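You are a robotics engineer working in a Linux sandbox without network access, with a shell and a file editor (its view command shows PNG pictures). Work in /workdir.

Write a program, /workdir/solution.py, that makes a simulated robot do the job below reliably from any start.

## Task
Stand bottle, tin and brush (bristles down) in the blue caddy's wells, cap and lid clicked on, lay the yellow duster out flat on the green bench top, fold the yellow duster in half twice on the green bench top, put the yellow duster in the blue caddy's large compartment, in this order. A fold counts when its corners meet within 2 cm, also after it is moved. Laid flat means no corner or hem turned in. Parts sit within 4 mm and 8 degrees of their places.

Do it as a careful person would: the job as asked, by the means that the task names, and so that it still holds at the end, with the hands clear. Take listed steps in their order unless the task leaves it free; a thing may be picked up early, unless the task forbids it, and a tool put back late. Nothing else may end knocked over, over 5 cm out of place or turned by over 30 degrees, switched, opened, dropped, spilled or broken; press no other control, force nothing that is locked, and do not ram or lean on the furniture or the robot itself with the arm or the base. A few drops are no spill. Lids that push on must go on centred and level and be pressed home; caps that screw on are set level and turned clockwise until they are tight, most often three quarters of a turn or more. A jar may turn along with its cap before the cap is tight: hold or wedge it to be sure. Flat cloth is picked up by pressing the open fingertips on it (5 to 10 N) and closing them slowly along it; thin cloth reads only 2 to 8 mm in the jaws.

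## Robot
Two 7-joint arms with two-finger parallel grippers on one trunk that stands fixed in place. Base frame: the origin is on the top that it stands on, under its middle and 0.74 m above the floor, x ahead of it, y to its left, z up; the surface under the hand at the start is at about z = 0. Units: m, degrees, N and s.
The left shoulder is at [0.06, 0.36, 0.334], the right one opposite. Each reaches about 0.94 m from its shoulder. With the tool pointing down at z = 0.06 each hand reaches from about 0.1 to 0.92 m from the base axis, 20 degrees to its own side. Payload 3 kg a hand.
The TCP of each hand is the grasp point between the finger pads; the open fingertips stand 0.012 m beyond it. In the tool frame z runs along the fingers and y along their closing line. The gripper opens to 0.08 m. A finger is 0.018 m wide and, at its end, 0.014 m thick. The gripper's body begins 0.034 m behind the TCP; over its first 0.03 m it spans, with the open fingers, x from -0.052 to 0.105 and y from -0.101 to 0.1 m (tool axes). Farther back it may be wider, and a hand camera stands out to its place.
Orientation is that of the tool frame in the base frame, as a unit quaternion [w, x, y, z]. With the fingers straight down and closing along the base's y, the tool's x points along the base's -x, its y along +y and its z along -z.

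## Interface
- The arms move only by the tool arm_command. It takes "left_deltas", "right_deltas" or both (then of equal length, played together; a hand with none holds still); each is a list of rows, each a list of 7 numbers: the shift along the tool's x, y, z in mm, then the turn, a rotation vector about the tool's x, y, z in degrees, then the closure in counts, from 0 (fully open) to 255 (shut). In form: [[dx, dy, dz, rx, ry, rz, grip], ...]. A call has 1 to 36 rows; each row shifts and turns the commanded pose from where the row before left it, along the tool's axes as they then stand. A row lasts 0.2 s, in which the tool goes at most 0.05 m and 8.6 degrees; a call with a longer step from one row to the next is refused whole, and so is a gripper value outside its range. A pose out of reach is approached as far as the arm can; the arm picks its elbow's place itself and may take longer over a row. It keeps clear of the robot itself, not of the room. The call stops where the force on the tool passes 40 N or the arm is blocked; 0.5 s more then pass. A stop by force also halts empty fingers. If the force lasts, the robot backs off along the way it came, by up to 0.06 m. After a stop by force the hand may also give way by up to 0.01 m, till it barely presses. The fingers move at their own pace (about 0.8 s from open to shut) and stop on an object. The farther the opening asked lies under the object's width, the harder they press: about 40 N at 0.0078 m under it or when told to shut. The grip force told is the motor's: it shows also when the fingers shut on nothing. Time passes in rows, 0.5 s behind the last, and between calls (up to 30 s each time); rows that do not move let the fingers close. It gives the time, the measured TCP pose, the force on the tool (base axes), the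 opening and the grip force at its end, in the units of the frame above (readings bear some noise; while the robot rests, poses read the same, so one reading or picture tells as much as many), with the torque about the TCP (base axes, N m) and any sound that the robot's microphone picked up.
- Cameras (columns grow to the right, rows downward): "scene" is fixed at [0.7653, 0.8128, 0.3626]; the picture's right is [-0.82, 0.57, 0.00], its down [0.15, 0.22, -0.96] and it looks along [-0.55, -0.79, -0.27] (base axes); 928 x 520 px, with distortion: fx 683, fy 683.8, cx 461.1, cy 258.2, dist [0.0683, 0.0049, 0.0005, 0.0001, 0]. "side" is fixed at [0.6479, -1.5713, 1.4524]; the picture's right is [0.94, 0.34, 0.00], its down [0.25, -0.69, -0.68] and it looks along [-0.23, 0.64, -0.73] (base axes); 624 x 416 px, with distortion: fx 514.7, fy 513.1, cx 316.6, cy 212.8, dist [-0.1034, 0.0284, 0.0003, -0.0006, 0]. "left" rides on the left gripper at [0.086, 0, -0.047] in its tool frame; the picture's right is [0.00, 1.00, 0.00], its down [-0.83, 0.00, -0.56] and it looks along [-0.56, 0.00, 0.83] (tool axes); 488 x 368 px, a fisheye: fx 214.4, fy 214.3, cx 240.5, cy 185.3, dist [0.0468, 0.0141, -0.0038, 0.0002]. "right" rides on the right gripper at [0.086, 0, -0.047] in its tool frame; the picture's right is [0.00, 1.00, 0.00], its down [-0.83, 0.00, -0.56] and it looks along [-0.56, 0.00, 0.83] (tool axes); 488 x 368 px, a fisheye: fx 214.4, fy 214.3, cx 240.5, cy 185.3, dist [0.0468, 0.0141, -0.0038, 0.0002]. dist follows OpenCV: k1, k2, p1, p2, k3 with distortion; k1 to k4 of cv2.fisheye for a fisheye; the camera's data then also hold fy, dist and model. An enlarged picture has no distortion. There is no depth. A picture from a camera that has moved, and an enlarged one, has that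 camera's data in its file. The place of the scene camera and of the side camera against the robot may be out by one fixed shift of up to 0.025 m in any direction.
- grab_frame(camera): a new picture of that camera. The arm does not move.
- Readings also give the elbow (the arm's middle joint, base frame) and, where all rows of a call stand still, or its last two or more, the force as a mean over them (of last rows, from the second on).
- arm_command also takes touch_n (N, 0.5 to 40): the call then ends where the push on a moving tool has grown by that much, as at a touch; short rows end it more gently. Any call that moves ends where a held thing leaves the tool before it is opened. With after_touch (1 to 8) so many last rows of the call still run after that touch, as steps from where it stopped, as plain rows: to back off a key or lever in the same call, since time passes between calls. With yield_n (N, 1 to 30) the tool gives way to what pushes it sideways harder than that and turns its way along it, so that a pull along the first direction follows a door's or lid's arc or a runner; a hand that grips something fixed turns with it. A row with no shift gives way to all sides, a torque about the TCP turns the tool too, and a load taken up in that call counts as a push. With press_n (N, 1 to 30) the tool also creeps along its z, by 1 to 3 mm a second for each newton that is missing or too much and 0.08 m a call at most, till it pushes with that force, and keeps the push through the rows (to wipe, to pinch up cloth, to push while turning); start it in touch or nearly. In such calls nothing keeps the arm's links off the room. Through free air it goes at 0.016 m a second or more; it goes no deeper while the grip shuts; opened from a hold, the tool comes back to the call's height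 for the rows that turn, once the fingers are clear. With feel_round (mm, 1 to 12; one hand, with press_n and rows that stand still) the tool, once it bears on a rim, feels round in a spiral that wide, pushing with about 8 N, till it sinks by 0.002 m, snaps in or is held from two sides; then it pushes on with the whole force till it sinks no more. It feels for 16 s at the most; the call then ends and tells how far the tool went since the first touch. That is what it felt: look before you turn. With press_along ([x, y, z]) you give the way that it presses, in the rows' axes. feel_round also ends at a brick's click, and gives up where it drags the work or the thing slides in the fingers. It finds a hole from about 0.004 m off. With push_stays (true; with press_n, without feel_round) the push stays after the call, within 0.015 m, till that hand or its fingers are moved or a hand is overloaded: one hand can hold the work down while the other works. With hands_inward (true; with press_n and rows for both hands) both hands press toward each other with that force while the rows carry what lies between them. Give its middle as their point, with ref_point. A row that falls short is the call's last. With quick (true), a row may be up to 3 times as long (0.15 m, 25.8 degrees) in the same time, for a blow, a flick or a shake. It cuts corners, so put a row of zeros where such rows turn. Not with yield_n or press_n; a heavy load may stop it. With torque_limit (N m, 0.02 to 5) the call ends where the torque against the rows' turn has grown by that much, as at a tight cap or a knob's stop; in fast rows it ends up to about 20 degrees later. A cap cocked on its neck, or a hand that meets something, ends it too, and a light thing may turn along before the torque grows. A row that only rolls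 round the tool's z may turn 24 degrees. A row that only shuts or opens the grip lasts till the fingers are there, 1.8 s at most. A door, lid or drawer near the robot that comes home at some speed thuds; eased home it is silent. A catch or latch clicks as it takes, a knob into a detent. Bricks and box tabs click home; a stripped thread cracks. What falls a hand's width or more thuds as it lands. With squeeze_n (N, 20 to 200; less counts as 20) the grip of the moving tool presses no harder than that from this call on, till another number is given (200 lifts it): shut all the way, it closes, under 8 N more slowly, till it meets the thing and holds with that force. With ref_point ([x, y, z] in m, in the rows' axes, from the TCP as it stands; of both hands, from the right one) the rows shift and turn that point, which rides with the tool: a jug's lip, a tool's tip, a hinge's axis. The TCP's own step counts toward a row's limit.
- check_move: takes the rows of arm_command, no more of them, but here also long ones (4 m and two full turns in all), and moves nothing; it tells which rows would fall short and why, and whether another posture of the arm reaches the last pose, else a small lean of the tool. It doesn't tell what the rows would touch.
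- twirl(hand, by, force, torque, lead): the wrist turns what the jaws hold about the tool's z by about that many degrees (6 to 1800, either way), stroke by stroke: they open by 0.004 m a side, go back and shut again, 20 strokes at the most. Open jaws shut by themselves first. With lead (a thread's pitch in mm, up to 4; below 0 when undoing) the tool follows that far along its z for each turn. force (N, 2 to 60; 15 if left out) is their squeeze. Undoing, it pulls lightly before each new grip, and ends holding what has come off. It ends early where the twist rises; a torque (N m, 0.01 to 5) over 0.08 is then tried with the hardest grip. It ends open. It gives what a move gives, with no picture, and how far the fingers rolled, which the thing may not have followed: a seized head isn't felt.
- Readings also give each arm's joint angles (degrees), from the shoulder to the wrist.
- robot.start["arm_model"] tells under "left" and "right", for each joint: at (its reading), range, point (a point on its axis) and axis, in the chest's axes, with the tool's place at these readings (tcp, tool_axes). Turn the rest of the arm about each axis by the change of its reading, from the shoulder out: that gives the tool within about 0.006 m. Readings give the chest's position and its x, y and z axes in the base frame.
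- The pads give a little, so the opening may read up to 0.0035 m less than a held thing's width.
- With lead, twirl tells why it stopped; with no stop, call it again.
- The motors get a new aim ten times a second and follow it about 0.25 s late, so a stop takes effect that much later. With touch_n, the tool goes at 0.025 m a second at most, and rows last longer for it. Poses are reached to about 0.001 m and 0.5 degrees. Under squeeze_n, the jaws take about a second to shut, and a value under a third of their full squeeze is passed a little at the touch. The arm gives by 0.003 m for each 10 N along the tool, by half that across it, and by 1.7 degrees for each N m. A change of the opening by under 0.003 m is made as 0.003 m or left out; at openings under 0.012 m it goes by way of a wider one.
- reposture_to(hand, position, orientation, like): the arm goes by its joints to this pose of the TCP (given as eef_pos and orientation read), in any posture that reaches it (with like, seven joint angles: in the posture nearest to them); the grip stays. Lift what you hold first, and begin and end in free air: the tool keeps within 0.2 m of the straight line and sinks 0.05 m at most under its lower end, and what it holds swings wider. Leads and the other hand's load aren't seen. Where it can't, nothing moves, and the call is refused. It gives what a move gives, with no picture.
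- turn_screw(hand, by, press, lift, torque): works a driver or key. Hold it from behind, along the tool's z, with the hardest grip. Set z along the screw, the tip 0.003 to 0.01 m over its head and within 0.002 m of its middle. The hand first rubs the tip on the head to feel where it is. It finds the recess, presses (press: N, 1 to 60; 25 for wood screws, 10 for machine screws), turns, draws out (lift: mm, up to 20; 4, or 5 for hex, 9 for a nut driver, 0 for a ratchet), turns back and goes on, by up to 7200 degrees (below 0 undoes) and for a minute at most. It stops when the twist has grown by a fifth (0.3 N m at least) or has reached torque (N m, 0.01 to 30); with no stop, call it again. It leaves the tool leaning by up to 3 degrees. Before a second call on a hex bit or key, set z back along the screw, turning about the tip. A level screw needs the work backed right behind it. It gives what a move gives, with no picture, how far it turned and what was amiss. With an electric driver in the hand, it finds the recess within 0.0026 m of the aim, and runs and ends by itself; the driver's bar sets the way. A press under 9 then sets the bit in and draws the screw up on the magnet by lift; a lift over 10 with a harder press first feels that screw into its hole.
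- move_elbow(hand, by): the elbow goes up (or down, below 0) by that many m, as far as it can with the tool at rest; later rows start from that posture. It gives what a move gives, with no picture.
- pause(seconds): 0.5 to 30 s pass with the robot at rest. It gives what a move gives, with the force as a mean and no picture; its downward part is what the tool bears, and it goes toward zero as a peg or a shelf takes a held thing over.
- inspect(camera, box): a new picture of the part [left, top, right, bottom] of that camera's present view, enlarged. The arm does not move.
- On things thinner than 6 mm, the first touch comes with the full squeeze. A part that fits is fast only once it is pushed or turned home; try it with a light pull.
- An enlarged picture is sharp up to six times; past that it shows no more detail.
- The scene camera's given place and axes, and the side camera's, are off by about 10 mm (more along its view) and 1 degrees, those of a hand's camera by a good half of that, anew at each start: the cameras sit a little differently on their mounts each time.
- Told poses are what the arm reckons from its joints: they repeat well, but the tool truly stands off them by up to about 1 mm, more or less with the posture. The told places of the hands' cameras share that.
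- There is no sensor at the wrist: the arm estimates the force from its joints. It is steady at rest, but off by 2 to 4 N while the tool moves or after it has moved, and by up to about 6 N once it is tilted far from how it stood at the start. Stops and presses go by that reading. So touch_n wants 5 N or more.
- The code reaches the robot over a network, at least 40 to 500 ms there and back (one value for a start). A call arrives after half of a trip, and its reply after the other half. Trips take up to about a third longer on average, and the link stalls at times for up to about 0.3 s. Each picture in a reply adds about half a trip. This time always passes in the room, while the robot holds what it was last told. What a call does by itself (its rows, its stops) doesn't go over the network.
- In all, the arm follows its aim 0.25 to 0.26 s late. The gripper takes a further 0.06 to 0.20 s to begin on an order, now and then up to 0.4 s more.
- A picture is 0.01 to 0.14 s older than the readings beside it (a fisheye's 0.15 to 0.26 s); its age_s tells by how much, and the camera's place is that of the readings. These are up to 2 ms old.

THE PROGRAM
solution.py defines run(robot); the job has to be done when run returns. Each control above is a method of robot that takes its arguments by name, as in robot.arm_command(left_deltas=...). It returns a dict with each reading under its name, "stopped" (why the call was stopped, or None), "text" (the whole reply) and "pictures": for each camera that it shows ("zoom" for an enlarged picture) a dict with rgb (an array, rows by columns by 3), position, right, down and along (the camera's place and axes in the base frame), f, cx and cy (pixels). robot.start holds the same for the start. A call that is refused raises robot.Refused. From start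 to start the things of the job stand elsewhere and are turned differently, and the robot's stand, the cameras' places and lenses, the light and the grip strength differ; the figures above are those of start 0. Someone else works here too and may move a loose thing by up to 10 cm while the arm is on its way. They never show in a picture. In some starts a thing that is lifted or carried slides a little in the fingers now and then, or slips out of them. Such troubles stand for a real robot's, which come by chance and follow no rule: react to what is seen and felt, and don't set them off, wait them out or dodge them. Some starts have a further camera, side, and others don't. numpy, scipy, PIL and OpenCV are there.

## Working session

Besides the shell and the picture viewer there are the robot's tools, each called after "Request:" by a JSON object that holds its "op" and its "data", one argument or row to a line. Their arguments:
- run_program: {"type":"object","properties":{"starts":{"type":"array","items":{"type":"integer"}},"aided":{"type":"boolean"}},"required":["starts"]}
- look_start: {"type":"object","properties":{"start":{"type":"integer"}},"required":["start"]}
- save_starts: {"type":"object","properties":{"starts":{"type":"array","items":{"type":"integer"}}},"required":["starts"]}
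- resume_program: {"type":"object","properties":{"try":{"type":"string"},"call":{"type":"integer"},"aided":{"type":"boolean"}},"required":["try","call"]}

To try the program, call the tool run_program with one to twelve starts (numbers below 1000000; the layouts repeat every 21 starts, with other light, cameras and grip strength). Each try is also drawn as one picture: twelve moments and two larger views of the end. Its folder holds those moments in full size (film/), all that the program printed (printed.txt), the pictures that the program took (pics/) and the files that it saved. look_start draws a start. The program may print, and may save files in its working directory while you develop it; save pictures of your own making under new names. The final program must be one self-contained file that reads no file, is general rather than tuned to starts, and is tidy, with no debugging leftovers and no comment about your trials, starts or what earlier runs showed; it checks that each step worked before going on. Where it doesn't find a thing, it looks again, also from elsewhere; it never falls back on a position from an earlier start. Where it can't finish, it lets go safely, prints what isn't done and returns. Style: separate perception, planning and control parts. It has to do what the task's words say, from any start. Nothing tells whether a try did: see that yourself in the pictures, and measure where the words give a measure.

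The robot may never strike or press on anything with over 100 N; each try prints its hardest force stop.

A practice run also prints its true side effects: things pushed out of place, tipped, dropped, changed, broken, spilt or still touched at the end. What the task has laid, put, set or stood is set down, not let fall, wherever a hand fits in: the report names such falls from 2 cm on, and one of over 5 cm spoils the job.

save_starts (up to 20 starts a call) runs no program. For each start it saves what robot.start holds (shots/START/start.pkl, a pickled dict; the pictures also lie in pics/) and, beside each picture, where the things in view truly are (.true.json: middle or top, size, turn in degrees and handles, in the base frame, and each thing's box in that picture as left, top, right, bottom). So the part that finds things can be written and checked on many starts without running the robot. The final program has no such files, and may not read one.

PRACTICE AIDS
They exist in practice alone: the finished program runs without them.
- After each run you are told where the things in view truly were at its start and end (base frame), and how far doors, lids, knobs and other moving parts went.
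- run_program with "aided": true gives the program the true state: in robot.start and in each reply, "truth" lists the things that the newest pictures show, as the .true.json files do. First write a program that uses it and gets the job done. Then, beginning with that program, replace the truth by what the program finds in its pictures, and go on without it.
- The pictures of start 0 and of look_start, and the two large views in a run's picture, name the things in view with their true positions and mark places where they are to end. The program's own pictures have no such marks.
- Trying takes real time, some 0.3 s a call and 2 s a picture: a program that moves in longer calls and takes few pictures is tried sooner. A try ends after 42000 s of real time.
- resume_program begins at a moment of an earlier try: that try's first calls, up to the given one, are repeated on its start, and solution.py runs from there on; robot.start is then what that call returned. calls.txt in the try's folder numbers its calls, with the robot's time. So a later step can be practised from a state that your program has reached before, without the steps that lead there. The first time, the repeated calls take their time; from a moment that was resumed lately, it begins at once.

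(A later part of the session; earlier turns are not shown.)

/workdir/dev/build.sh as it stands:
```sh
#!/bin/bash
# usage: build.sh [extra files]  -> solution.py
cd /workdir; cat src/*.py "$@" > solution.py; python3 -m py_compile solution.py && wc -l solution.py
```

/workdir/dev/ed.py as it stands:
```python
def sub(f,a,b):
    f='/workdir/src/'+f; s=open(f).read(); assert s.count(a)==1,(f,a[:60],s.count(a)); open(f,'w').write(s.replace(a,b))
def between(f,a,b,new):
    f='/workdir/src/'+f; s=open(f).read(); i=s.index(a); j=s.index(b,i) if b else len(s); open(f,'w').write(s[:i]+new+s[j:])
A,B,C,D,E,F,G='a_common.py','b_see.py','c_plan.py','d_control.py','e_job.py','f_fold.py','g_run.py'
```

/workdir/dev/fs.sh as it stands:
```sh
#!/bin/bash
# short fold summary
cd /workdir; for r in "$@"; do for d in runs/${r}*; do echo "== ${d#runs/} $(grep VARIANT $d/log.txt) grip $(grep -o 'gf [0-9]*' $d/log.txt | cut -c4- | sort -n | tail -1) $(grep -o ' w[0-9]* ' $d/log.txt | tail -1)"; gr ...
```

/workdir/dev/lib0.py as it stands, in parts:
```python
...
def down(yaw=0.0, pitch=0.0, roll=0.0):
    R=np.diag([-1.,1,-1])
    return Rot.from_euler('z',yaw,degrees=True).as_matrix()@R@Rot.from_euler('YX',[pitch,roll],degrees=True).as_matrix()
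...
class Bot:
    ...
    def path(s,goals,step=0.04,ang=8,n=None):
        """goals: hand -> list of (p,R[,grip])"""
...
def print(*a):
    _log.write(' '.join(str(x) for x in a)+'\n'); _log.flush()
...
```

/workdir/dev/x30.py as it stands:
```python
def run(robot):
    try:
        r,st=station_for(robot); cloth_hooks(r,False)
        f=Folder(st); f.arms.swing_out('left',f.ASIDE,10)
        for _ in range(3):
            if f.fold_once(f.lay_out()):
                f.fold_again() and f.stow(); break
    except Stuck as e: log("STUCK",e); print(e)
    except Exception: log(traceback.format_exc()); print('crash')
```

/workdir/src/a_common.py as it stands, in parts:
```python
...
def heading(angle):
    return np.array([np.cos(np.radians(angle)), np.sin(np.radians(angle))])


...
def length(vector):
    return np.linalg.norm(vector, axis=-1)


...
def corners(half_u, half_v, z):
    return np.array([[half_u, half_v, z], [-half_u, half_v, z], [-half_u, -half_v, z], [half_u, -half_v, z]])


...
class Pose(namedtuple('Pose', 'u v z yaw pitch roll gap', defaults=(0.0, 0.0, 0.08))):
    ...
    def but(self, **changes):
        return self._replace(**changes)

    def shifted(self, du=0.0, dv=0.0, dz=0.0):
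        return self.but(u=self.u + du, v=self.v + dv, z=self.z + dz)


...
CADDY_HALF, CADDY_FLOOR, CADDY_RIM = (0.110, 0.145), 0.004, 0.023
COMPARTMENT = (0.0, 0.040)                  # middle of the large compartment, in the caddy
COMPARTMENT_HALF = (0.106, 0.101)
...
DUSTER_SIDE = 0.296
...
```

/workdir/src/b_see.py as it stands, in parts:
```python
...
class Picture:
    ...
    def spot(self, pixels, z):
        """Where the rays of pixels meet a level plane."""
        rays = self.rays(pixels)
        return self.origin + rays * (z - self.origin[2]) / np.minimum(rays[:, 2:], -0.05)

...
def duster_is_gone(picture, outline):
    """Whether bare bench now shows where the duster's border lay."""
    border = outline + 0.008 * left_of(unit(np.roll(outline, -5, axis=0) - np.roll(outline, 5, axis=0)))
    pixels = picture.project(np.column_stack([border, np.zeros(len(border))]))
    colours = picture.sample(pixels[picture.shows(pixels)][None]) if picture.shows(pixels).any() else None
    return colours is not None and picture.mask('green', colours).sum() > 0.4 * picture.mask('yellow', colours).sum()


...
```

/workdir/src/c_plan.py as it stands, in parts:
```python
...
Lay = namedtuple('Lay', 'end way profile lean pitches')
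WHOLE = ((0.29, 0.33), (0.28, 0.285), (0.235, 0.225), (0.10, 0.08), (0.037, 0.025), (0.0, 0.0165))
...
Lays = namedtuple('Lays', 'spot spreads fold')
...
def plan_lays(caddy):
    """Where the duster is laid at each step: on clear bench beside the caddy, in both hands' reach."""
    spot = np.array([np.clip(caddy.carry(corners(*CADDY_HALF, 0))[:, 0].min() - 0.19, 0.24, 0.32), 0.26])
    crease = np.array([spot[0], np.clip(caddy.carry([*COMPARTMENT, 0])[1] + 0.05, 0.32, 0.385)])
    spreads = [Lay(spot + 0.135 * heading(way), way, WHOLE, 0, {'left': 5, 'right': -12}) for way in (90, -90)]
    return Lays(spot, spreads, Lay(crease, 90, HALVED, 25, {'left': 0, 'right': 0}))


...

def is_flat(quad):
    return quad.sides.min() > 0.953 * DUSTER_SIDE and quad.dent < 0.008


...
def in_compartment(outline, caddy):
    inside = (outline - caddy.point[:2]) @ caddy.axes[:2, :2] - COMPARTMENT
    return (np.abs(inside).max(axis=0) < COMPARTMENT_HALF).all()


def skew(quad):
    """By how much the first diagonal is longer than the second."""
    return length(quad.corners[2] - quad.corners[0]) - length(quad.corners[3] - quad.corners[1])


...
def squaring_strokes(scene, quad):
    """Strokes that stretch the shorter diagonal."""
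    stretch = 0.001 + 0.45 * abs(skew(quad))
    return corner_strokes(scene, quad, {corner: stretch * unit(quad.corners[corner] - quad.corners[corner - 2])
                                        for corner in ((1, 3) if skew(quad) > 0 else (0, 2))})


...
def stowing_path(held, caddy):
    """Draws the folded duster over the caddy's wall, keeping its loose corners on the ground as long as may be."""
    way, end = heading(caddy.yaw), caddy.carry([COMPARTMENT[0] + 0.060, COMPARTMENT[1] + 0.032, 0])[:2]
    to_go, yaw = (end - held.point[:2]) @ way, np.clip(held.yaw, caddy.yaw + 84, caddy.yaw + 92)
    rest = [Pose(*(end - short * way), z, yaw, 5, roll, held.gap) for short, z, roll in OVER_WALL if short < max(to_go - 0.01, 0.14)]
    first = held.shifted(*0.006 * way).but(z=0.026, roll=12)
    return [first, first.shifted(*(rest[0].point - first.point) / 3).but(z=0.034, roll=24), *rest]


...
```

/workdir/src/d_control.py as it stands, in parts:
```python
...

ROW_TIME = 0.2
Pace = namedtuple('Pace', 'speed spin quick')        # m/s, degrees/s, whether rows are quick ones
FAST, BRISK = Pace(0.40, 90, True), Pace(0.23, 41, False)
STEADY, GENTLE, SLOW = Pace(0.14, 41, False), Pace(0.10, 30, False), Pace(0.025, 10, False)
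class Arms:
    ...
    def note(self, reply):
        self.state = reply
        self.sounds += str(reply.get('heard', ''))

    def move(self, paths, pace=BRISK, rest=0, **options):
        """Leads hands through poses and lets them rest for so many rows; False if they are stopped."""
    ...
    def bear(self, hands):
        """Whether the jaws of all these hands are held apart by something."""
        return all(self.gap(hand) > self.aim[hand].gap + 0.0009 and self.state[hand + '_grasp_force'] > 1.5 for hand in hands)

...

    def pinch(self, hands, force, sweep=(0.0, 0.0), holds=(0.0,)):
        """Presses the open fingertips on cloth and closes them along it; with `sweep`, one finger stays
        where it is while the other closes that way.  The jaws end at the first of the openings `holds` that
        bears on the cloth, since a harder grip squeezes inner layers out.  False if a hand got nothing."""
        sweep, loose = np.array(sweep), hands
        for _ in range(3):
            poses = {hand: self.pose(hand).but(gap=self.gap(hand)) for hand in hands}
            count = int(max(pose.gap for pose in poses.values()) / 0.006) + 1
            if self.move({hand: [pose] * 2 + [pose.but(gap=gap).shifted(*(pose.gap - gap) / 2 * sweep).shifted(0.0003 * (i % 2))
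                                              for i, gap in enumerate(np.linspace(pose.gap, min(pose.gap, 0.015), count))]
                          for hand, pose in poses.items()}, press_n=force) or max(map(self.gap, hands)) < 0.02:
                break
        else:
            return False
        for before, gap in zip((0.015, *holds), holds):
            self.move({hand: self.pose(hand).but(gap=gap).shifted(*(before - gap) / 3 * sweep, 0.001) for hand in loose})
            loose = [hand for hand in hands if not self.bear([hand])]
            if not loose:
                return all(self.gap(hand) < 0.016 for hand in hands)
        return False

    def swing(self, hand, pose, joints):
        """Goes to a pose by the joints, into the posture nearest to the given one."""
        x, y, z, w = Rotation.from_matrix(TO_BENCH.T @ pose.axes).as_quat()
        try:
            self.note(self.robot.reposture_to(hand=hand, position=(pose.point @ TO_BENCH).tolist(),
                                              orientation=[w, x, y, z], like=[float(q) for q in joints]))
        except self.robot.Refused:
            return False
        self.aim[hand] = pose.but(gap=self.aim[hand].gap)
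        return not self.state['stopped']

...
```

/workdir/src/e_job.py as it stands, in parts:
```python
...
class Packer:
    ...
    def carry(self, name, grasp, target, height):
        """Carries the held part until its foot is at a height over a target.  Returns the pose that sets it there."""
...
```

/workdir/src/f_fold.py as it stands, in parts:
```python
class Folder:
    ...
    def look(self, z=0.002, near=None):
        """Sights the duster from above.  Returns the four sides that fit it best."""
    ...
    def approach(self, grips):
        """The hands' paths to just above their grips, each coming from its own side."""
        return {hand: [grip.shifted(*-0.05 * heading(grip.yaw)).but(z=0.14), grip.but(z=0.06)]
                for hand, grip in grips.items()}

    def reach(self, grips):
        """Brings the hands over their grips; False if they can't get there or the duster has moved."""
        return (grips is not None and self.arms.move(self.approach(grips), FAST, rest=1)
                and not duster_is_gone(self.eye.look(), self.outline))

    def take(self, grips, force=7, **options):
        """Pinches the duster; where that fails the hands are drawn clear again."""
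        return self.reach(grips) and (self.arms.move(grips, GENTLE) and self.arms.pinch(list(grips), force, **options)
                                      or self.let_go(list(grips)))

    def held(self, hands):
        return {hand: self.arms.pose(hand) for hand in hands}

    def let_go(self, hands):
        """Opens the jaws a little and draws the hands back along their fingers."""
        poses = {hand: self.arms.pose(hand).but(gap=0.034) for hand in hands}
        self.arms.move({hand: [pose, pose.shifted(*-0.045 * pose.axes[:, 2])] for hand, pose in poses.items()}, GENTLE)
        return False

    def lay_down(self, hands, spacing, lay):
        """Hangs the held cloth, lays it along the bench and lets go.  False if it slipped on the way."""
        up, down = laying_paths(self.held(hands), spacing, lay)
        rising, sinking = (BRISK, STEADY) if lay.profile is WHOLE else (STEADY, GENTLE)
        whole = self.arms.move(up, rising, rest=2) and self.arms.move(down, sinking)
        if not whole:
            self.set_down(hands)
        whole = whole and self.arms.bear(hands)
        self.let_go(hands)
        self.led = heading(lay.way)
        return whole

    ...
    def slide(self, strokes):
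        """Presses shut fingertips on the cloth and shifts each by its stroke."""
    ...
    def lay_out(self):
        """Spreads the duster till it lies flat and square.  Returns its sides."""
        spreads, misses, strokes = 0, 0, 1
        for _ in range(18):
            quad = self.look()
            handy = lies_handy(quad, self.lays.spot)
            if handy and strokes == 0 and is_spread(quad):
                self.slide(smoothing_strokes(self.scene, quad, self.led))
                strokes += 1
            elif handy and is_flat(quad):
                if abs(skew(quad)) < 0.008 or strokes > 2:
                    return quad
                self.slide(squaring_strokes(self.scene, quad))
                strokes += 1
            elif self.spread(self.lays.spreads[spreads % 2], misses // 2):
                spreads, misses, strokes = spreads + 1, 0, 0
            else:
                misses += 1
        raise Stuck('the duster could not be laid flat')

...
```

```bash
cd /workdir; cp -r src src_bak_095; cat > dev/e96.py <<'EOF'
from ed import *
between(D,"    def pinch(self","    def swing(self",'''    def gather(self, hands, force, sweep=(0.0, 0.0)):
        """Presses the open fingertips on cloth and closes them along it; with `sweep`, one finger stays
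        where it is while the other closes that way.  False if they are stopped before they are nearly shut."""
        poses = {hand: self.pose(hand).but(gap=self.gap(hand)) for hand in hands}
        count = int(max(pose.gap for pose in poses.values()) / 0.006) + 1
        paths = {hand: [pose] * 2 + [pose.but(gap=gap).shifted(*(pose.gap - gap) / 2 * np.array(sweep)).shifted(0.0003 * (i % 2))
                                     for i, gap in enumerate(np.linspace(pose.gap, GATHERED, count))]
                 for hand, pose in poses.items()}
        return self.move(paths, press_n=force) or max(map(self.gap, hands)) < GATHERED + 0.005

    def clamp(self, hands, sweep=(0.0, 0.0), holds=(0.0,)):
        """Shuts the jaws on gathered cloth, to the first of the openings `holds` that bears on it,
        since a harder grip squeezes inner layers out.  False if a hand got nothing."""
        loose = hands
        for before, gap in zip((GATHERED, *holds), holds):
            poses = {hand: self.pose(hand).but(gap=gap).shifted(*(before - gap) / 3 * np.array(sweep), 0.001) for hand in loose}
            if not self.move(poses) and not self.bear(loose):
                self.move({hand: self.pose(hand).shifted(dz=0.001) for hand in loose})
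            loose = [hand for hand in hands if not self.bear([hand])]
            if not loose:
                return all(self.gap(hand) < GATHERED + 0.001 for hand in hands)
        return False

    def raise_elbow(self, hand):
        """Untwists the upper arm, in which posture forces are read best."""
        if abs(self.state[hand + '_joint angles'][2]) > 8:
            self.note(self.robot.move_elbow(hand=hand, by=0.1))

''')
sub(D,"ROW_TIME = 0.2\n","ROW_TIME = 0.2\nGATHERED = 0.015                                     # the jaws' opening once they have gathered cloth\n")
between(F,"    def reach(self","    def held(self",'''    def reach(self, grips):
        """Brings the hands over their grips; False if they can't get there or the duster has moved."""
        if grips is None or not self.arms.move(self.approach(grips), FAST, rest=1):
            return False
        for hand in grips:
            self.arms.raise_elbow(hand)
        return not duster_is_gone(self.eye.look(), self.outline)

    def take(self, grips, force=7, sweep=(0.0, 0.0), holds=(0.0,)):
        """Pinches the duster; where that fails the hands are drawn clear again."""
        for _ in range(3 if self.reach(grips) else 0):
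            if self.arms.move(grips, GENTLE) and self.arms.gather(list(grips), force, sweep):
                return self.arms.clamp(list(grips), sweep, holds) or self.let_go(list(grips))
            self.let_go(list(grips))
        return False

''')
sub(F,'''        poses = {hand: self.arms.pose(hand).but(gap=0.034) for hand in hands}
''','''        poses = {hand: self.arms.pose(hand).but(gap=max(self.arms.gap(hand), 0.034)) for hand in hands}
''')
sub(F,'''        whole = self.arms.move(up, rising, rest=2) and self.arms.move(down, sinking)
''','''        whole = self.arms.move(up, rising, rest=2) and (self.arms.move(down, sinking) or all(
            length(self.arms.pose(hand).point - path[-1].point) < 0.03 for hand, path in down.items()))
''')
sub(F,'''            elif handy and is_flat(quad):
                if abs(skew(quad)) < 0.008 or strokes > 2:
                    return quad
                self.slide(squaring_strokes(self.scene, quad))
''','''            elif handy and is_flat(quad) and (abs(skew(quad)) < 0.008 or strokes > 2):
                return quad
            elif handy and is_flat(quad, 0.003) and strokes < 3:
                self.slide(squaring_strokes(self.scene, quad))
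''')
sub(C,'''def is_flat(quad):
    return quad.sides.min() > 0.953 * DUSTER_SIDE and quad.dent < 0.008
''','''def is_flat(quad, slack=0.0):
    return quad.sides.min() > 0.953 * DUSTER_SIDE - slack and quad.dent < 0.008 + slack
''')
between(C,"    spot = np.array([np.clip(caddy.carry","    return Lays(spot",'''    spot = np.array([np.clip(caddy.carry(corners(*CADDY_HALF, 0))[:, 0].min() - 0.175, 0.25, 0.335), 0.26])
    crease = np.array([spot[0] - 0.015, np.clip(caddy.carry([*COMPARTMENT, 0])[1] + 0.05, 0.32, 0.385)])
    spreads = [Lay(spot + 0.135 * heading(way), way, WHOLE, 0, {'left': 0, 'right': -5}) for way in (90, -90)]
''')
sub(C,"COMPARTMENT[1] + 0.032, 0]","COMPARTMENT[1] + 0.022, 0]")
sub(C,"(np.abs(inside).max(axis=0) < COMPARTMENT_HALF).all()","(np.abs(inside).max(axis=0) < np.add(COMPARTMENT_HALF, 0.005)).all()")
EOF
cd dev; python3 e96.py; cd ..; cat dev/fs.sh >/dev/null; python3 - <<'EOF'
import re
s=open('/workdir/dev/hook.py').read()
print("'hand' in kw" in s)
EOF
bash dev/build.sh dev/hook.py dev/clothhook.py dev/x30.py; ls runs | tail -5
```

```text
True
1971 solution.py
094_start36
094_start37
094_start38
095_start31
095_start37
```

Request:
{"op": "run_program", "data": {
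  "starts": [39,40,41,42,43,44,45,46],
  "aided": true
}}

```text
start 39: the program ran to its end; ended at 108 s after 64 calls; force stops 0; side effects: none; picture: runs/096_start39/film.png
truly, at the start (base frame, m): spray bottle middle [0.033, 0.167, 0.051], turned 137.0 degrees; polish tin middle [0.116, 0.205, 0.025], turned 137.0 degrees; grille brush middle [0.217, 0.311, 0.025], turned 137.0 degrees; teal cap middle [0.091, 0.126, 0.02], turned 137.0 degrees; red lid middle [0.171, 0.263, 0.014], turned 137.0 degrees; yellow duster middle [0.354, -0.015, 0.019], its own corners [[0.332, -0.123, 0.001], [0.287, -0.022, 0.001], [0.302, -0.011, 0.013], [0.46, -0.025, 0.001]], 25% lying open; green bench top top [0.247, -0.177, 0.0], turned 135.0 degrees; blue caddy's large compartment top [0.636, -0.24, 0.004], turned 135.0 degrees; blue caddy middle [0.608, -0.269, 0.013], turned 135.0 degrees
truly, at the end (base frame, m): spray bottle middle [0.033, 0.167, 0.051], turned 137.0 degrees; polish tin middle [0.116, 0.205, 0.025], turned 137.0 degrees; grille brush middle [0.217, 0.311, 0.025], turned 137.0 degrees; teal cap middle [0.091, 0.126, 0.02], turned 137.0 degrees; red lid middle [0.171, 0.263, 0.014], turned 137.0 degrees; yellow duster middle [0.414, -0.042, 0.003], its own corners [[0.481, -0.199, 0.001], [0.464, -0.187, 0.003], [0.268, 0.033, 0.003], [0.266, 0.005, 0.013]], 52% lying open; green bench top top [0.247, -0.177, 0.0], turned 135.0 degrees; blue caddy's large compartment top [0.636, -0.24, 0.004], turned 135.0 degrees; care kit board middle [0.137, 0.227, 0.004], turned 137.0 degrees

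start 40: the program ran to its end; ended at 142 s after 90 calls; force stops 0; side effects: none; picture: runs/096_start40/film.png
truly, at the start (base frame, m): spray bottle middle [0.027, 0.173, 0.051], turned 129.0 degrees; polish tin middle [0.115, 0.199, 0.025], turned 129.0 degrees; grille brush middle [0.228, 0.291, 0.025], turned 129.0 degrees; teal cap middle [0.079, 0.124, 0.02], turned 129.0 degrees; red lid middle [0.177, 0.25, 0.014], turned 129.0 degrees; yellow duster middle [0.354, -0.015, 0.019], its own corners [[0.332, -0.123, 0.001], [0.287, -0.022, 0.001], [0.302, -0.011, 0.013], [0.46, -0.025, 0.001]], 25% lying open; green bench top top [0.247, -0.177, 0.0], turned 135.0 degrees; blue caddy's large compartment top [0.636, -0.24, 0.004], turned 135.0 degrees; blue caddy middle [0.608, -0.269, 0.013], turned 135.0 degrees
truly, at the end (base frame, m): spray bottle middle [0.027, 0.173, 0.051], turned 129.0 degrees; polish tin middle [0.115, 0.199, 0.025], turned 129.0 degrees; grille brush middle [0.228, 0.291, 0.025], turned 129.0 degrees; teal cap middle [0.079, 0.124, 0.02], turned 129.0 degrees; red lid middle [0.177, 0.25, 0.014], turned 129.0 degrees; yellow duster middle [0.629, -0.244, 0.008], its own corners [[0.539, -0.227, 0.017], [0.533, -0.219, 0.019], [0.529, -0.222, 0.008], [0.53, -0.225, 0.007]], 27% lying open; green bench top top [0.247, -0.177, 0.0], turned 135.0 degrees; blue caddy's large compartment top [0.644, -0.251, 0.004], turned 133.0 degrees; blue caddy middle [0.615, -0.278, 0.013], turned 133.0 degrees; care kit board middle [0.138, 0.218, 0.004], turned 129.0 degrees

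start 41: the program ran to its end; ended at 102 s after 57 calls; force stops 0; side effects: none; picture: runs/096_start41/film.png
truly, at the start (base frame, m): spray bottle middle [0.026, 0.184, 0.051], turned 130.0 degrees; polish tin middle [0.113, 0.212, 0.025], turned 130.0 degrees; grille brush middle [0.225, 0.305, 0.025], turned 130.0 degrees; teal cap middle [0.079, 0.136, 0.02], turned 130.0 degrees; red lid middle [0.174, 0.263, 0.014], turned 130.0 degrees; yellow duster middle [0.354, -0.015, 0.019], its own corners [[0.332, -0.123, 0.001], [0.287, -0.022, 0.001], [0.302, -0.011, 0.013], [0.46, -0.025, 0.001]], 25% lying open; green bench top top [0.248, -0.177, 0.0], turned 135.0 degrees; blue caddy's large compartment top [0.636, -0.24, 0.004], turned 135.0 degrees; blue caddy middle [0.608, -0.269, 0.013], turned 135.0 degrees; care kit board middle [0.136, 0.231, 0.004], turned 130.0 degrees
truly, at the end (base frame, m): spray bottle middle [0.026, 0.184, 0.051], turned 130.0 degrees; polish tin middle [0.113, 0.212, 0.025], turned 130.0 degrees; grille brush middle [0.225, 0.305, 0.025], turned 130.0 degrees; teal cap middle [0.079, 0.136, 0.02], turned 130.0 degrees; red lid middle [0.174, 0.263, 0.014], turned 130.0 degrees; yellow duster middle [0.414, -0.042, 0.003], its own corners [[0.48, -0.201, 0.005], [0.461, -0.188, 0.004], [0.265, 0.034, 0.001], [0.262, 0.0, 0.012]], 53% lying open; green bench top top [0.248, -0.177, 0.0], turned 135.0 degrees; blue caddy's large compartment top [0.636, -0.24, 0.004], turned 135.0 degrees; care kit board middle [0.136, 0.231, 0.004], turned 130.0 degrees

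start 42: the program ran to its end; ended at 175 s after 90 calls; force stops 0; side effects: none; picture: runs/096_start42/film.png
truly, at the start (base frame, m): spray bottle middle [0.041, 0.16, 0.051], turned 134.0 degrees; polish tin middle [0.127, 0.194, 0.025], turned 134.0 degrees; grille brush middle [0.231, 0.296, 0.025], turned 134.0 degrees; teal cap middle [0.098, 0.116, 0.02], turned 134.0 degrees; red lid middle [0.184, 0.25, 0.014], turned 134.0 degrees; yellow duster middle [0.354, -0.015, 0.019], its own corners [[0.332, -0.123, 0.001], [0.287, -0.022, 0.001], [0.302, -0.011, 0.013], [0.46, -0.025, 0.001]], 25% lying open; green bench top top [0.248, -0.177, 0.0], turned 135.0 degrees; blue caddy's large compartment top [0.636, -0.24, 0.004], turned 135.0 degrees; blue caddy middle [0.608, -0.269, 0.013], turned 135.0 degrees
truly, at the end (base frame, m): spray bottle middle [0.041, 0.16, 0.051], turned 134.0 degrees; polish tin middle [0.127, 0.194, 0.025], turned 134.0 degrees; grille brush middle [0.231, 0.296, 0.025], turned 134.0 degrees; teal cap middle [0.098, 0.116, 0.02], turned 134.0 degrees; red lid middle [0.184, 0.25, 0.014], turned 134.0 degrees; yellow duster middle [0.64, -0.244, 0.009], its own corners [[0.54, -0.214, 0.006], [0.54, -0.213, 0.005], [0.557, -0.203, 0.005], [0.552, -0.225, 0.005]], 26% lying open; green bench top top [0.248, -0.177, 0.0], turned 135.0 degrees; blue caddy's large compartment top [0.636, -0.24, 0.004], turned 135.0 degrees; blue caddy middle [0.608, -0.269, 0.013], turned 135.0 degrees; care kit board middle [0.148, 0.215, 0.004], turned 134.0 degrees

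start 43: the program ran to its end; ended at 149 s after 85 calls; force stops 0; side effects: none; picture: runs/096_start43/film.png
truly, at the start (base frame, m): spray bottle middle [0.016, 0.139, 0.051], turned 134.0 degrees; polish tin middle [0.102, 0.173, 0.025], turned 134.0 degrees; grille brush middle [0.207, 0.274, 0.025], turned 134.0 degrees; teal cap middle [0.073, 0.095, 0.02], turned 134.0 degrees; red lid middle [0.16, 0.228, 0.014], turned 134.0 degrees; yellow duster middle [0.354, -0.015, 0.019], its own corners [[0.332, -0.123, 0.001], [0.287, -0.022, 0.001], [0.302, -0.011, 0.013], [0.46, -0.025, 0.001]], 25% lying open; green bench top top [0.248, -0.177, 0.0], turned 135.0 degrees; blue caddy's large compartment top [0.636, -0.24, 0.004], turned 135.0 degrees; blue caddy middle [0.608, -0.269, 0.013], turned 135.0 degrees
truly, at the end (base frame, m): spray bottle middle [0.016, 0.139, 0.051], turned 134.0 degrees; polish tin middle [0.102, 0.173, 0.025], turned 134.0 degrees; grille brush middle [0.207, 0.274, 0.025], turned 134.0 degrees; teal cap middle [0.073, 0.095, 0.02], turned 134.0 degrees; red lid middle [0.16, 0.228, 0.014], turned 134.0 degrees; yellow duster middle [0.64, -0.244, 0.01], its own corners [[0.558, -0.226, 0.039], [0.559, -0.22, 0.047], [0.551, -0.228, 0.033], [0.551, -0.227, 0.03]], 25% lying open; green bench top top [0.248, -0.177, 0.0], turned 135.0 degrees; blue caddy's large compartment top [0.66, -0.279, 0.004], turned 128.0 degrees; blue caddy middle [0.628, -0.303, 0.013], turned 128.0 degrees; care kit board middle [0.124, 0.194, 0.004], turned 134.0 degrees

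start 44: the program ran to its end; ended at 189 s after 96 calls; force stops 1, the hardest at 40 N; side effects: none; picture: runs/096_start44/film.png
truly, at the start (base frame, m): spray bottle middle [0.033, 0.173, 0.051], turned 128.0 degrees; polish tin middle [0.122, 0.198, 0.025], turned 128.0 degrees; grille brush middle [0.236, 0.289, 0.025], turned 128.0 degrees; teal cap middle [0.085, 0.124, 0.02], turned 128.0 degrees; red lid middle [0.184, 0.248, 0.014], turned 128.0 degrees; yellow duster middle [0.354, -0.015, 0.019], its own corners [[0.332, -0.123, 0.001], [0.287, -0.022, 0.001], [0.302, -0.011, 0.013], [0.46, -0.025, 0.001]], 25% lying open; green bench top top [0.248, -0.177, 0.0], turned 135.0 degrees; blue caddy's large compartment top [0.636, -0.24, 0.004], turned 135.0 degrees; blue caddy middle [0.608, -0.269, 0.013], turned 135.0 degrees
truly, at the end (base frame, m): spray bottle middle [0.033, 0.173, 0.051], turned 128.0 degrees; polish tin middle [0.122, 0.198, 0.025], turned 128.0 degrees; grille brush middle [0.236, 0.289, 0.025], turned 128.0 degrees; teal cap middle [0.085, 0.124, 0.02], turned 128.0 degrees; red lid middle [0.184, 0.248, 0.014], turned 128.0 degrees; yellow duster middle [0.636, -0.248, 0.008], its own corners [[0.545, -0.228, 0.015], [0.541, -0.221, 0.02], [0.536, -0.225, 0.009], [0.538, -0.227, 0.007]], 27% lying open; green bench top top [0.248, -0.177, 0.0], turned 135.0 degrees; blue caddy's large compartment top [0.636, -0.24, 0.004], turned 135.0 degrees; blue caddy middle [0.608, -0.269, 0.013], turned 135.0 degrees; panel kit board middle [0.405, -0.238, -0.186], turned 135.0 degrees; care kit board middle [0.145, 0.217, 0.004], turned 128.0 degrees

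start 45: the program ran to its end; ended at 151 s after 95 calls; force stops 1, the hardest at 40 N; side effects: none; picture: runs/096_start45/film.png
truly, at the start (base frame, m): spray bottle middle [0.015, 0.152, 0.051], turned 131.0 degrees; polish tin middle [0.102, 0.181, 0.025], turned 131.0 degrees; grille brush middle [0.212, 0.277, 0.025], turned 131.0 degrees; teal cap middle [0.069, 0.105, 0.02], turned 131.0 degrees; red lid middle [0.163, 0.234, 0.014], turned 131.0 degrees; yellow duster middle [0.354, -0.015, 0.019], its own corners [[0.332, -0.123, 0.001], [0.287, -0.022, 0.001], [0.302, -0.011, 0.013], [0.46, -0.025, 0.001]], 25% lying open; green bench top top [0.247, -0.177, 0.0], turned 135.0 degrees; blue caddy's large compartment top [0.636, -0.24, 0.004], turned 135.0 degrees; blue caddy middle [0.608, -0.269, 0.013], turned 135.0 degrees
truly, at the end (base frame, m): spray bottle middle [0.015, 0.152, 0.051], turned 131.0 degrees; polish tin middle [0.102, 0.181, 0.025], turned 131.0 degrees; grille brush middle [0.212, 0.277, 0.025], turned 131.0 degrees; teal cap middle [0.069, 0.105, 0.02], turned 131.0 degrees; red lid middle [0.163, 0.234, 0.014], turned 131.0 degrees; yellow duster middle [0.637, -0.241, 0.008], its own corners [[0.55, -0.21, 0.011], [0.544, -0.202, 0.012], [0.54, -0.21, 0.007], [0.54, -0.219, 0.008]], 27% lying open; green bench top top [0.247, -0.177, 0.0], turned 135.0 degrees; blue caddy's large compartment top [0.637, -0.241, 0.004], turned 135.0 degrees; blue caddy middle [0.608, -0.269, 0.013], turned 135.0 degrees; panel kit board middle [0.405, -0.238, -0.186], turned 135.0 degrees; care kit board middle [0.125, 0.201, 0.004], turned 131.0 degrees; lens ring middle [0.674, -0.45, -0.181], turned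 135.0 degrees

start 46: the program ran to its end; ended at 215 s after 107 calls; force stops 0; side effects: none; picture: runs/096_start46/film.png
truly, at the start (base frame, m): spray bottle middle [0.025, 0.181, 0.051], turned 133.0 degrees; polish tin middle [0.111, 0.212, 0.025], turned 133.0 degrees; grille brush middle [0.219, 0.311, 0.025], turned 133.0 degrees; teal cap middle [0.081, 0.135, 0.02], turned 133.0 degrees; red lid middle [0.17, 0.267, 0.014], turned 133.0 degrees; yellow duster middle [0.354, -0.015, 0.019], its own corners [[0.332, -0.123, 0.001], [0.287, -0.022, 0.001], [0.302, -0.011, 0.013], [0.46, -0.025, 0.001]], 25% lying open; green bench top top [0.248, -0.177, 0.0], turned 135.0 degrees; blue caddy's large compartment top [0.636, -0.24, 0.004], turned 135.0 degrees; blue caddy middle [0.608, -0.269, 0.013], turned 135.0 degrees
truly, at the end (base frame, m): spray bottle middle [0.026, 0.18, 0.051], turned 133.0 degrees; polish tin middle [0.112, 0.212, 0.025], turned 133.0 degrees; grille brush middle [0.219, 0.311, 0.025], turned 133.0 degrees; teal cap middle [0.081, 0.135, 0.02], turned 133.0 degrees; red lid middle [0.171, 0.266, 0.014], turned 133.0 degrees; yellow duster middle [0.424, -0.039, 0.004], its own corners [[0.496, -0.186, 0.002], [0.488, -0.188, 0.003], [0.265, 0.007, 0.007], [0.27, 0.009, 0.004]], 49% lying open; green bench top top [0.248, -0.177, 0.0], turned 135.0 degrees; blue caddy's large compartment top [0.636, -0.24, 0.004], turned 135.0 degrees; blue caddy middle [0.608, -0.269, 0.013], turned 135.0 degrees; panel kit board middle [0.405, -0.238, -0.186], turned 135.0 degrees; repair board middle [0.437, -0.27, -0.362], turned 135.0 degrees; speaker module middle [0.593, -0.532, -0.172], turned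 135.0 degrees
```

```bash
cd /workdir; bash dev/fs.sh 096
```

```text
== 096_start39  grip 37  w677 
spread     * right hand  row 1
     * left hand  row 1
   C  [[476,426,12],[461,143,1],[168,156,2],[193,373,17]] open 0.87 top 0.027
spread     * right hand  row 1
     * left hand  row 1
   C  [[489,391,1],[477,101,1],[197,102,3],[194,384,5]] open 0.97 top 0.016
slide   C  [[489,429,1],[484,134,1],[193,134,2],[195,424,2]] open 0.98 top 0.01
fold_once     * left hand  row 1
fold_again   C  [[481,199,1],[460,196,3],[166,213,3],[185,192,13]] open 0.52 top 0.023
<< fold_again  False
== 096_start40  grip 25  w853 
spread     * right hand  row 1
     * left hand  row 1
   C  [[470,398,1],[489,153,1],[194,127,1],[192,410,4]] open 0.9 top 0.025
slide   C  [[470,394,1],[489,105,1],[197,78,1],[176,371,1]] open 0.98 top 0.008
fold_once     * right hand  row 1
     * left hand  row 1
fold_again   C  [[472,197,2],[465,192,2],[170,194,5],[175,194,4]] open 0.5 top 0.014
     * left hand  row 7 (row 7: the arm would meet the other arm; short by 0.025 m and 0.0 degrees)
<< take  False
   C  [[472,197,2],[465,192,2],[170,194,5],[175,194,4]] open 0.5 top 0.014
     * left hand  row 1
stow   REL  [[-3,-4,1,6],[2,-1,-1,0],[5,5,-5,-6]] at [0.172 0.193 0.007] max3 14 max2 9
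     * right hand  row 1
   REL  [[7,-3,-4,-1],[2,3,-2,-3],[4,6,-5,-6]] at [0.535 0.219 0.013] max3 14 max2 11
== 096_start41  grip 28  w551 
spread     * right hand  row 1
     * left hand  row 1
   C  [[470,416,1],[461,129,1],[166,135,1],[183,401,4]] open 0.94 top 0.015
slide   C  [[471,372,1],[460,80,1],[167,85,1],[182,373,1]] open 0.98 top 0.011
slide   C  [[474,370,1],[462,75,1],[166,86,1],[179,380,1]] open 1.0 top 0.008
fold_once     * right hand  row 1
     * left hand  row 1
fold_again   C  [[482,197,5],[459,193,4],[163,211,1],[185,185,12]] open 0.53 top 0.015
<< fold_again  False
== 096_start42  grip 40  w1010 
spread     * right hand  row 1
     * left hand  row 1
   C  [[463,415,12],[468,153,1],[173,146,1],[214,404,12]] open 0.89 top 0.024
slide   C  [[467,391,1],[466,101,1],[173,97,1],[191,386,18]] open 0.98 top 0.018
slide   C  [[467,391,1],[467,99,1],[172,98,1],[182,390,15]] open 0.99 top 0.015
fold_once     * left hand  row 1
fold_again   C  [[483,213,4],[466,206,4],[171,208,2],[193,196,1]] open 0.5 top 0.025
     * right hand  row 1
     * left hand  row 1
stow   REL  [[-3,-2,-7,12],[-3,-5,10,-2],[2,0,0,0]] at [0.184 0.193 0.002] max3 23 max2 23
     * right hand  row 1
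   REL  [[-5,-6,-1,11],[-5,-5,14,-5],[1,0,0,0]] at [0.538 0.236 0.005] max3 23 max2 23
<< stow  False
== 096_start43  grip 42  w928 
spread     * right hand  row 1
     * left hand  row 1
   C  [[479,416,1],[470,129,1],[175,139,1],[192,416,5]] open 0.94 top 0.017
slide   C  [[481,385,1],[469,93,1],[176,101,1],[187,392,1]] open 0.98 top 0.009
fold_once     * right hand  row 1
     * left hand  row 1
fold_again   C  [[472,197,1],[467,194,3],[171,192,6],[175,195,4]] open 0.51 top 0.016
     * right hand  row 1
     * left hand  row 1
stow   REL  [[-6,-9,5,10],[0,1,-1,0],[5,3,-3,-4]] at [0.16  0.198 0.006] max3 20 max2 18
     * right hand  row 4 (row 4: the arm would meet the other arm; short by 0.025 m and 0.0 degrees)
     * right hand  row 1
   REL  [[3,-1,-1,-1],[2,7,-5,-4],[2,10,-4,-7]] at [0.552 0.233 0.037] max3 20 max2 11
<< stow  False
== 096_start44  grip 29  w1043 
spread     * right hand  row 1
     * left hand  row 1
      row 9 (right hand):  40 N 
   C  [[470,407,1],[496,165,1],[202,127,1],[192,407,4]] open 0.9 top 0.027
slide   C  [[463,395,1],[495,109,1],[204,68,1],[174,361,1]] open 0.98 top 0.011
slide   C  [[465,395,1],[498,106,1],[203,70,1],[171,363,1]] open 0.99 top 0.009
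fold_once     * right hand  row 1
     * left hand  row 1
fold_again   C  [[472,196,2],[467,190,2],[172,192,7],[176,194,5]] open 0.5 top 0.014
     * right hand  row 1
     * left hand  row 1
stow   REL  [[-1,-6,2,5],[3,1,-3,-1],[4,5,-4,-6]] at [0.174 0.193 0.007] max3 16 max2 11
      row 9 (right hand): the held thing left the tool; 
   REL  [[5,-2,-3,0],[2,4,-3,-3],[2,7,-4,-6]] at [0.541 0.223 0.013] max3 15 max2 9
== 096_start45  grip 31  w899 
spread     * right hand  row 1
     * left hand  row 1
      row 3 (right hand):  40 N 
   C  [[470,429,1],[489,144,1],[194,125,1],[191,407,4]] open 0.94 top 0.015
slide   C  [[472,402,1],[489,110,1],[197,89,1],[182,381,1]] open 0.98 top 0.01
fold_once     * right hand  row 1
     * left hand  row 1
fold_again   C  [[467,197,2],[460,192,2],[163,204,4],[175,203,4]] open 0.5 top 0.016
     * right hand  row 8 (row 8: the arm would meet the other arm; short by 0.01 m and 0.0 degrees)
<< take  False
   C  [[467,197,2],[460,192,2],[163,204,4],[175,203,4]] open 0.5 top 0.016
     * left hand  row 1
      row 1 (left hand): the held thing left the tool; 
stow   REL  [[-4,-8,1,11],[5,0,-1,-4],[1,1,-2,-1]] at [0.166 0.204 0.004] max3 20 max2 19
     * right hand  row 4 (row 4: the arm would meet the other arm; short by 0.029 m and 0.0 degrees)
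      row 9 (right hand): the held thing left the tool; 
   REL  [[4,-5,-3,4],[5,6,-2,-9],[1,3,-2,-1]] at [0.533 0.236 0.01 ] max3 18 max2 17
== 096_start46  grip 31  w977 
spread     * right hand  row 1
     * left hand  row 1
   C  [[467,404,1],[489,156,1],[192,127,1],[190,407,4]] open 0.89 top 0.025
slide   C  [[466,395,1],[487,107,1],[193,78,1],[175,370,1]] open 0.98 top 0.012
slide   C  [[468,395,1],[489,104,1],[193,78,1],[173,373,1]] open 0.99 top 0.01
fold_once     * right hand  row 1
     * left hand  row 1
<< take  False
<< fold_once  False
   C  [[463,391,1],[487,104,1],[195,79,1],[173,363,1]] open 0.97 top 0.011
fold_once     * right hand  row 1
     * left hand  row 1
fold_again   C  [[482,219,2],[478,212,3],[182,192,7],[185,197,4]] open 0.49 top 0.027
     * right hand  row 1
     * left hand  row 1
     * left hand  row 3 (row 3: joint 1,2 at its end (1 is at the shoulder); short by 0.014 m and 0.0 degrees)
     * left hand  row 3 (row 3: joint 1,2 at its end (1 is at the shoulder); short by 0.011 m and 0.0 degrees)
     * left hand  row 3 (row 3: joint 1,2 at its end (1 is at the shoulder); short by 0.01 m and 0.0 degrees)
<< take  False
   C  [[482,219,2],[478,212,3],[182,192,7],[185,197,4]] open 0.49 top 0.024
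     * right hand  row 1
     * left hand  row 1
     * left hand  row 3 (row 3: joint 1,2 at its end (1 is at the shoulder); short by 0.008 m and 0.0 degrees)
     * left hand  row 3 (row 3: joint 1,2 at its end (1 is at the shoulder); short by 0.01 m and 0.0 degrees)
     * left hand  row 3 (row 3: joint 1,2 at its end (1 is at the shoulder); short by 0.01 m and 0.0 degrees)
<< take  False
   C  [[482,219,2],[478,212,3],[182,192,7],[185,197,4]] open 0.49 top 0.024
     * right hand  row 1
     * left hand  row 1
     * left hand  row 3 (row 3: joint 1,2 at its end (1 is at the shoulder); short by 0.014 m and 0.0 degrees)
     * left hand  row 3 (row 3: joint 1,2 at its end (1 is at the shoulder); short by 0.01 m and 0.0 degrees)
     * left hand  row 3 (row 3: joint 1,2 at its end (1 is at the shoulder); short by 0.01 m and 0.0 degrees)
<< take  False
<< fold_again  False
```

```bash
cd /workdir; sed -n '/>> fold_once/,/<< fold_once/p' runs/096_start41/log.txt | cut -c1-210; echo; sed -n '/>> fold_once/,/<< fold_once/p' runs/096_start39/log.txt | cut -c1-210
```

```text
>> fold_once (., ([[0.1685 0.0856] [0.4621 0.0762] [0.4714 0.368 ] [0.1796 0.3766]], [0.2938 0.2919 0.292  0.2912], 0.0044))
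>> take (., {right:(0.4458, 0.2197, 0.0167, 178.2471, -5, 0.0000, 0.0400), left:(0.1950, 0.2274, 0.0167, -1.7529, 5, 0.0000, 0.0400)})
  #45 t79.9 w385 l [0.1954 0.2268 0.0601] [-1.7  5.   0. ] F [-0.  0. -0.] gap 0.0398 gf 0 q [ 13  18  36 148 -27  24  27]
  #45 t79.9 w385 r [0.446  0.2183 0.0597] [178.1  -5.1  -0.1] F [-1. -1.  1.] gap 0.0398 gf 0 q [  54   20  -25  142   34   24 -135]
  #46 t81.5 w389 swing r [0.4459 0.2192 0.0599] [178.1  -5.1  -0.1] F [-1. -0.  1.] gap 0.0398 gf 0 q [  26   18    0  144   13   20 -120]
     * right hand out of reach, approached as far as the  : row 1
  #47 t82.8 w393 swing l [0.1957 0.2275 0.0596] [-1.6  4.9  0.1] F [-0.  0.  0.] gap 0.0398 gf 0 q [ 29  16  22 149 -15  22  18]
     * left hand out of reach, approached as far as the a : row 1
  #48 grab_frame
   = duster_is_gone [] False
  #49 t84.8 w402 l [0.1949 0.2278 0.017 ] [-2.   5.1 -0.3] F [0. 0. 1.] gap 0.0398 gf 0 q [ 34  24  16 147 -23  17  24]
  #49 t84.8 w402 r [0.4461 0.2194 0.0166] [178.2  -5.1  -0.1] F [-1. -1.  2.] gap 0.0398 gf 0 q [  24   26    2  142   15   15 -121]
  #50 t87.5 w425 l [0.1959 0.2273 0.0143] [-2.1  4.5 -0. ] F [-3. -0. 15.] gap 0.0138 gf 1 q [ 35  24  15 147 -23  15  24]
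  #50 t87.5 w425 r [0.4457 0.2203 0.0143] [178.   -4.7   0.2] F [-0. -3.  9.] gap 0.0143 gf 0 q [  24   26    2  142   15   14 -121]
      T duster [[0.476, 0.359, 0.001], [0.465, 0.089, 0.001], [0.168, 0.097, 0.001], [0.179, 0.368, 0.001]] open 0.92 0.018
  #51 t88.9 w440 l [0.1954 0.228  0.0142] [-2.1  4.9 -0. ] F [-1. -0.  7.] gap 0.0021 gf 27 q [ 34  24  15 147 -23  16  24]
  #51 t88.9 w440 r [0.4458 0.2202 0.0145] [177.9  -4.8  -0.1] F [-1. -0.  5.] gap 0.0023 gf 27 q [  24   26    2  141   14   14 -121]
      T duster [[0.475, 0.351, 0.001], [0.452, 0.091, 0.001], [0.159, 0.124, 0.001], [0.179, 0.363, 0.001]] open 0.85 0.017
<< take  True
  #52 t92.6 w479 l [0.1928 0.0839 0.1684] [ 0.1  0.1 24.5] F [ 2. -0. -0.] gap 0.0018 gf 27 q [ 34   0  36 148  49  30 -17]
  #52 t92.6 w479 r [0.4468 0.0844 0.1679] [-179.7    0.   -25. ] F [-1.  1.  2.] gap 0.0023 gf 27 q [  22   -7    1  152  -11   59 -105]
      T duster [[0.482, 0.107, 0.03], [0.461, 0.066, 0.028], [0.165, 0.066, 0.042], [0.187, 0.079, 0.01]] open 0.14 0.172
  #53 t97.1 w530 l [0.1923 0.3294 0.0257] [ 0.1  0.2 25.3] F [ 1. -2.  1.] gap 0.0018 gf 26 q [ 17  22  19 146  46  25 -54]
  #53 t97.1 w530 r [0.4458 0.3304 0.0276] [179.9  -0.1 -24.9] F [-1. -2.  1.] gap 0.0023 gf 27 q [ 29  42   3 102  -9  61 -98]
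      T duster [[0.482, 0.197, 0.004], [0.459, 0.193, 0.004], [0.163, 0.213, 0.001], [0.185, 0.186, 0.012]] open 0.51 0.032
  #54 t99.0 w544 l [0.1915 0.3489 0.0663] [ 0.2  0.1 25.2] F [-0. -0.  2.] gap 0.0338 gf 0 q [ 16  15  17 147  42  32 -51]
  #54 t99.0 w544 r [0.4463 0.3486 0.0686] [179.9  -0.1 -24.9] F [-0. -1.  1.] gap 0.0345 gf 0 q [ 29  40   3  98  -8  67 -98]
      T duster [[0.482, 0.197, 0.005], [0.459, 0.193, 0.004], [0.163, 0.211, 0.001], [0.185, 0.185, 0.012]] open 0.53 0.015
<< fold_once  True

>> fold_once (., ([[0.1939 0.134 ] [0.4838 0.1355] [0.487  0.4266] [0.194  0.4202]], [0.2899 0.2911 0.2931 0.2862], 0.0057))
>> take (., {right:(0.4644, 0.2778, 0.0160, 180.7700, 0, 0.0000, 0.0400), left:(0.2150, 0.2744, 0.0167, 0.7700, 5, 0.0000, 0.0400)})
  #53 t89.2 w525 l [0.2158 0.2742 0.061 ] [ 0.8  5.  -0.2] F [-1. -0. -1.] gap 0.0398 gf 0 q [ 23  17  22 146 -17  24  16]
  #53 t89.2 w525 r [0.4644 0.2775 0.0606] [-179.3   -0.3    0. ] F [-0. -1. -0.] gap 0.04 gf 0 q [  28   24   -2  133    2   23 -111]
  #54 t90.1 w527 swing l [0.2157 0.2747 0.0609] [ 0.8  5.  -0.2] F [-1. -0. -1.] gap 0.0398 gf 0 q [ 23  17  22 146 -17  24  16]
     * left hand out of reach, approached as far as the a : row 1
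  #55 grab_frame
   = duster_is_gone [] False
  #56 t91.3 w533 l [0.2152 0.2744 0.0166] [0.8 4.7 0.3] F [0. 0. 0.] gap 0.0398 gf 0 q [ 27  25  16 144 -23  17  20]
  #56 t91.3 w533 r [0.4646 0.2782 0.0154] [-179.3    0.3   -0.1] F [-2. -1. -0.] gap 0.04 gf 0 q [  28   31   -1  131    2   18 -110]
  #57 t94.0 w556 l [0.2157 0.2749 0.014 ] [ 0.8  4.6 -0.1] F [ 1. -0.  8.] gap 0.0147 gf 2 q [ 28  25  16 144 -24  17  21]
  #57 t94.0 w556 r [0.4651 0.2785 0.0139] [-179.     0.4   -0.1] F [-1. -1.  4.] gap 0.0143 gf 1 q [  28   31   -2  131    1   18 -110]
      T duster [[0.491, 0.416, 0.001], [0.486, 0.148, 0.001], [0.191, 0.147, 0.001], [0.194, 0.413, 0.001]] open 0.92 0.015
  #58 t95.5 w571 l [0.2152 0.2753 0.014 ] [ 0.9  4.3 -0.2] F [2. 1. 4.] gap 0.0029 gf 6 q [ 28  25  15 144 -24  17  21]
  #58 t95.5 w571 r [0.4649 0.2785 0.0139] [-179.     0.2    0.2] F [-2. -0.  3.] gap 0.0022 gf 37 q [  27   31   -1  131    1   17 -111]
      T duster [[0.491, 0.409, 0.001], [0.479, 0.153, 0.001], [0.186, 0.172, 0.001], [0.194, 0.407, 0.001]] open 0.84 0.016
<< take  True
  #59 t99.1 w608 l [0.1935 0.0857 0.1689] [ 0.3  0.6 25.6] F [ 1. -0. -1.] gap 0.0024 gf 4 q [ 31   0  39 148  50  31 -19]
  #59 t99.1 w608 r [0.4459 0.0846 0.1686] [179.9   0.1 -25.2] F [-1.  1. -1.] gap 0.0022 gf 37 q [  24   -7   -1  152  -11   59 -104]
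      T duster [[0.479, 0.077, 0.028], [0.461, 0.068, 0.03], [0.167, 0.085, 0.043], [0.185, 0.078, 0.016]] open 0.12 0.17
  #60 t103.4 w657 l [0.1947 0.3305 0.028 ] [-0.   0.  24.7] F [ 1. -3.  0.] gap 0.0024 gf 4 q [ 14  22  22 146  43  24 -52]
  #60 t103.4 w657 r [0.4462 0.3301 0.0265] [179.9   0.1 -25.2] F [-2.  0. -2.] gap 0.0022 gf 37 q [ 30  42   1 101  -7  61 -99]
      T duster [[0.48, 0.199, 0.001], [0.46, 0.195, 0.003], [0.165, 0.214, 0.002], [0.184, 0.191, 0.013]] open 0.5 0.028
  #61 t105.2 w670 l [0.1945 0.349  0.0689] [-0.   0.  24.7] F [-0. -1. -0.] gap 0.0343 gf 0 q [ 13  15  20 147  40  31 -50]
  #61 t105.2 w670 r [0.4458 0.3492 0.0672] [179.8   0.1 -25.2] F [-1. -0. -1.] gap 0.0343 gf 0 q [ 31  40   1  97  -7  67 -99]
      T duster [[0.481, 0.199, 0.001], [0.46, 0.196, 0.003], [0.166, 0.213, 0.003], [0.185, 0.192, 0.013]] open 0.52 0.023
<< fold_once  True
```

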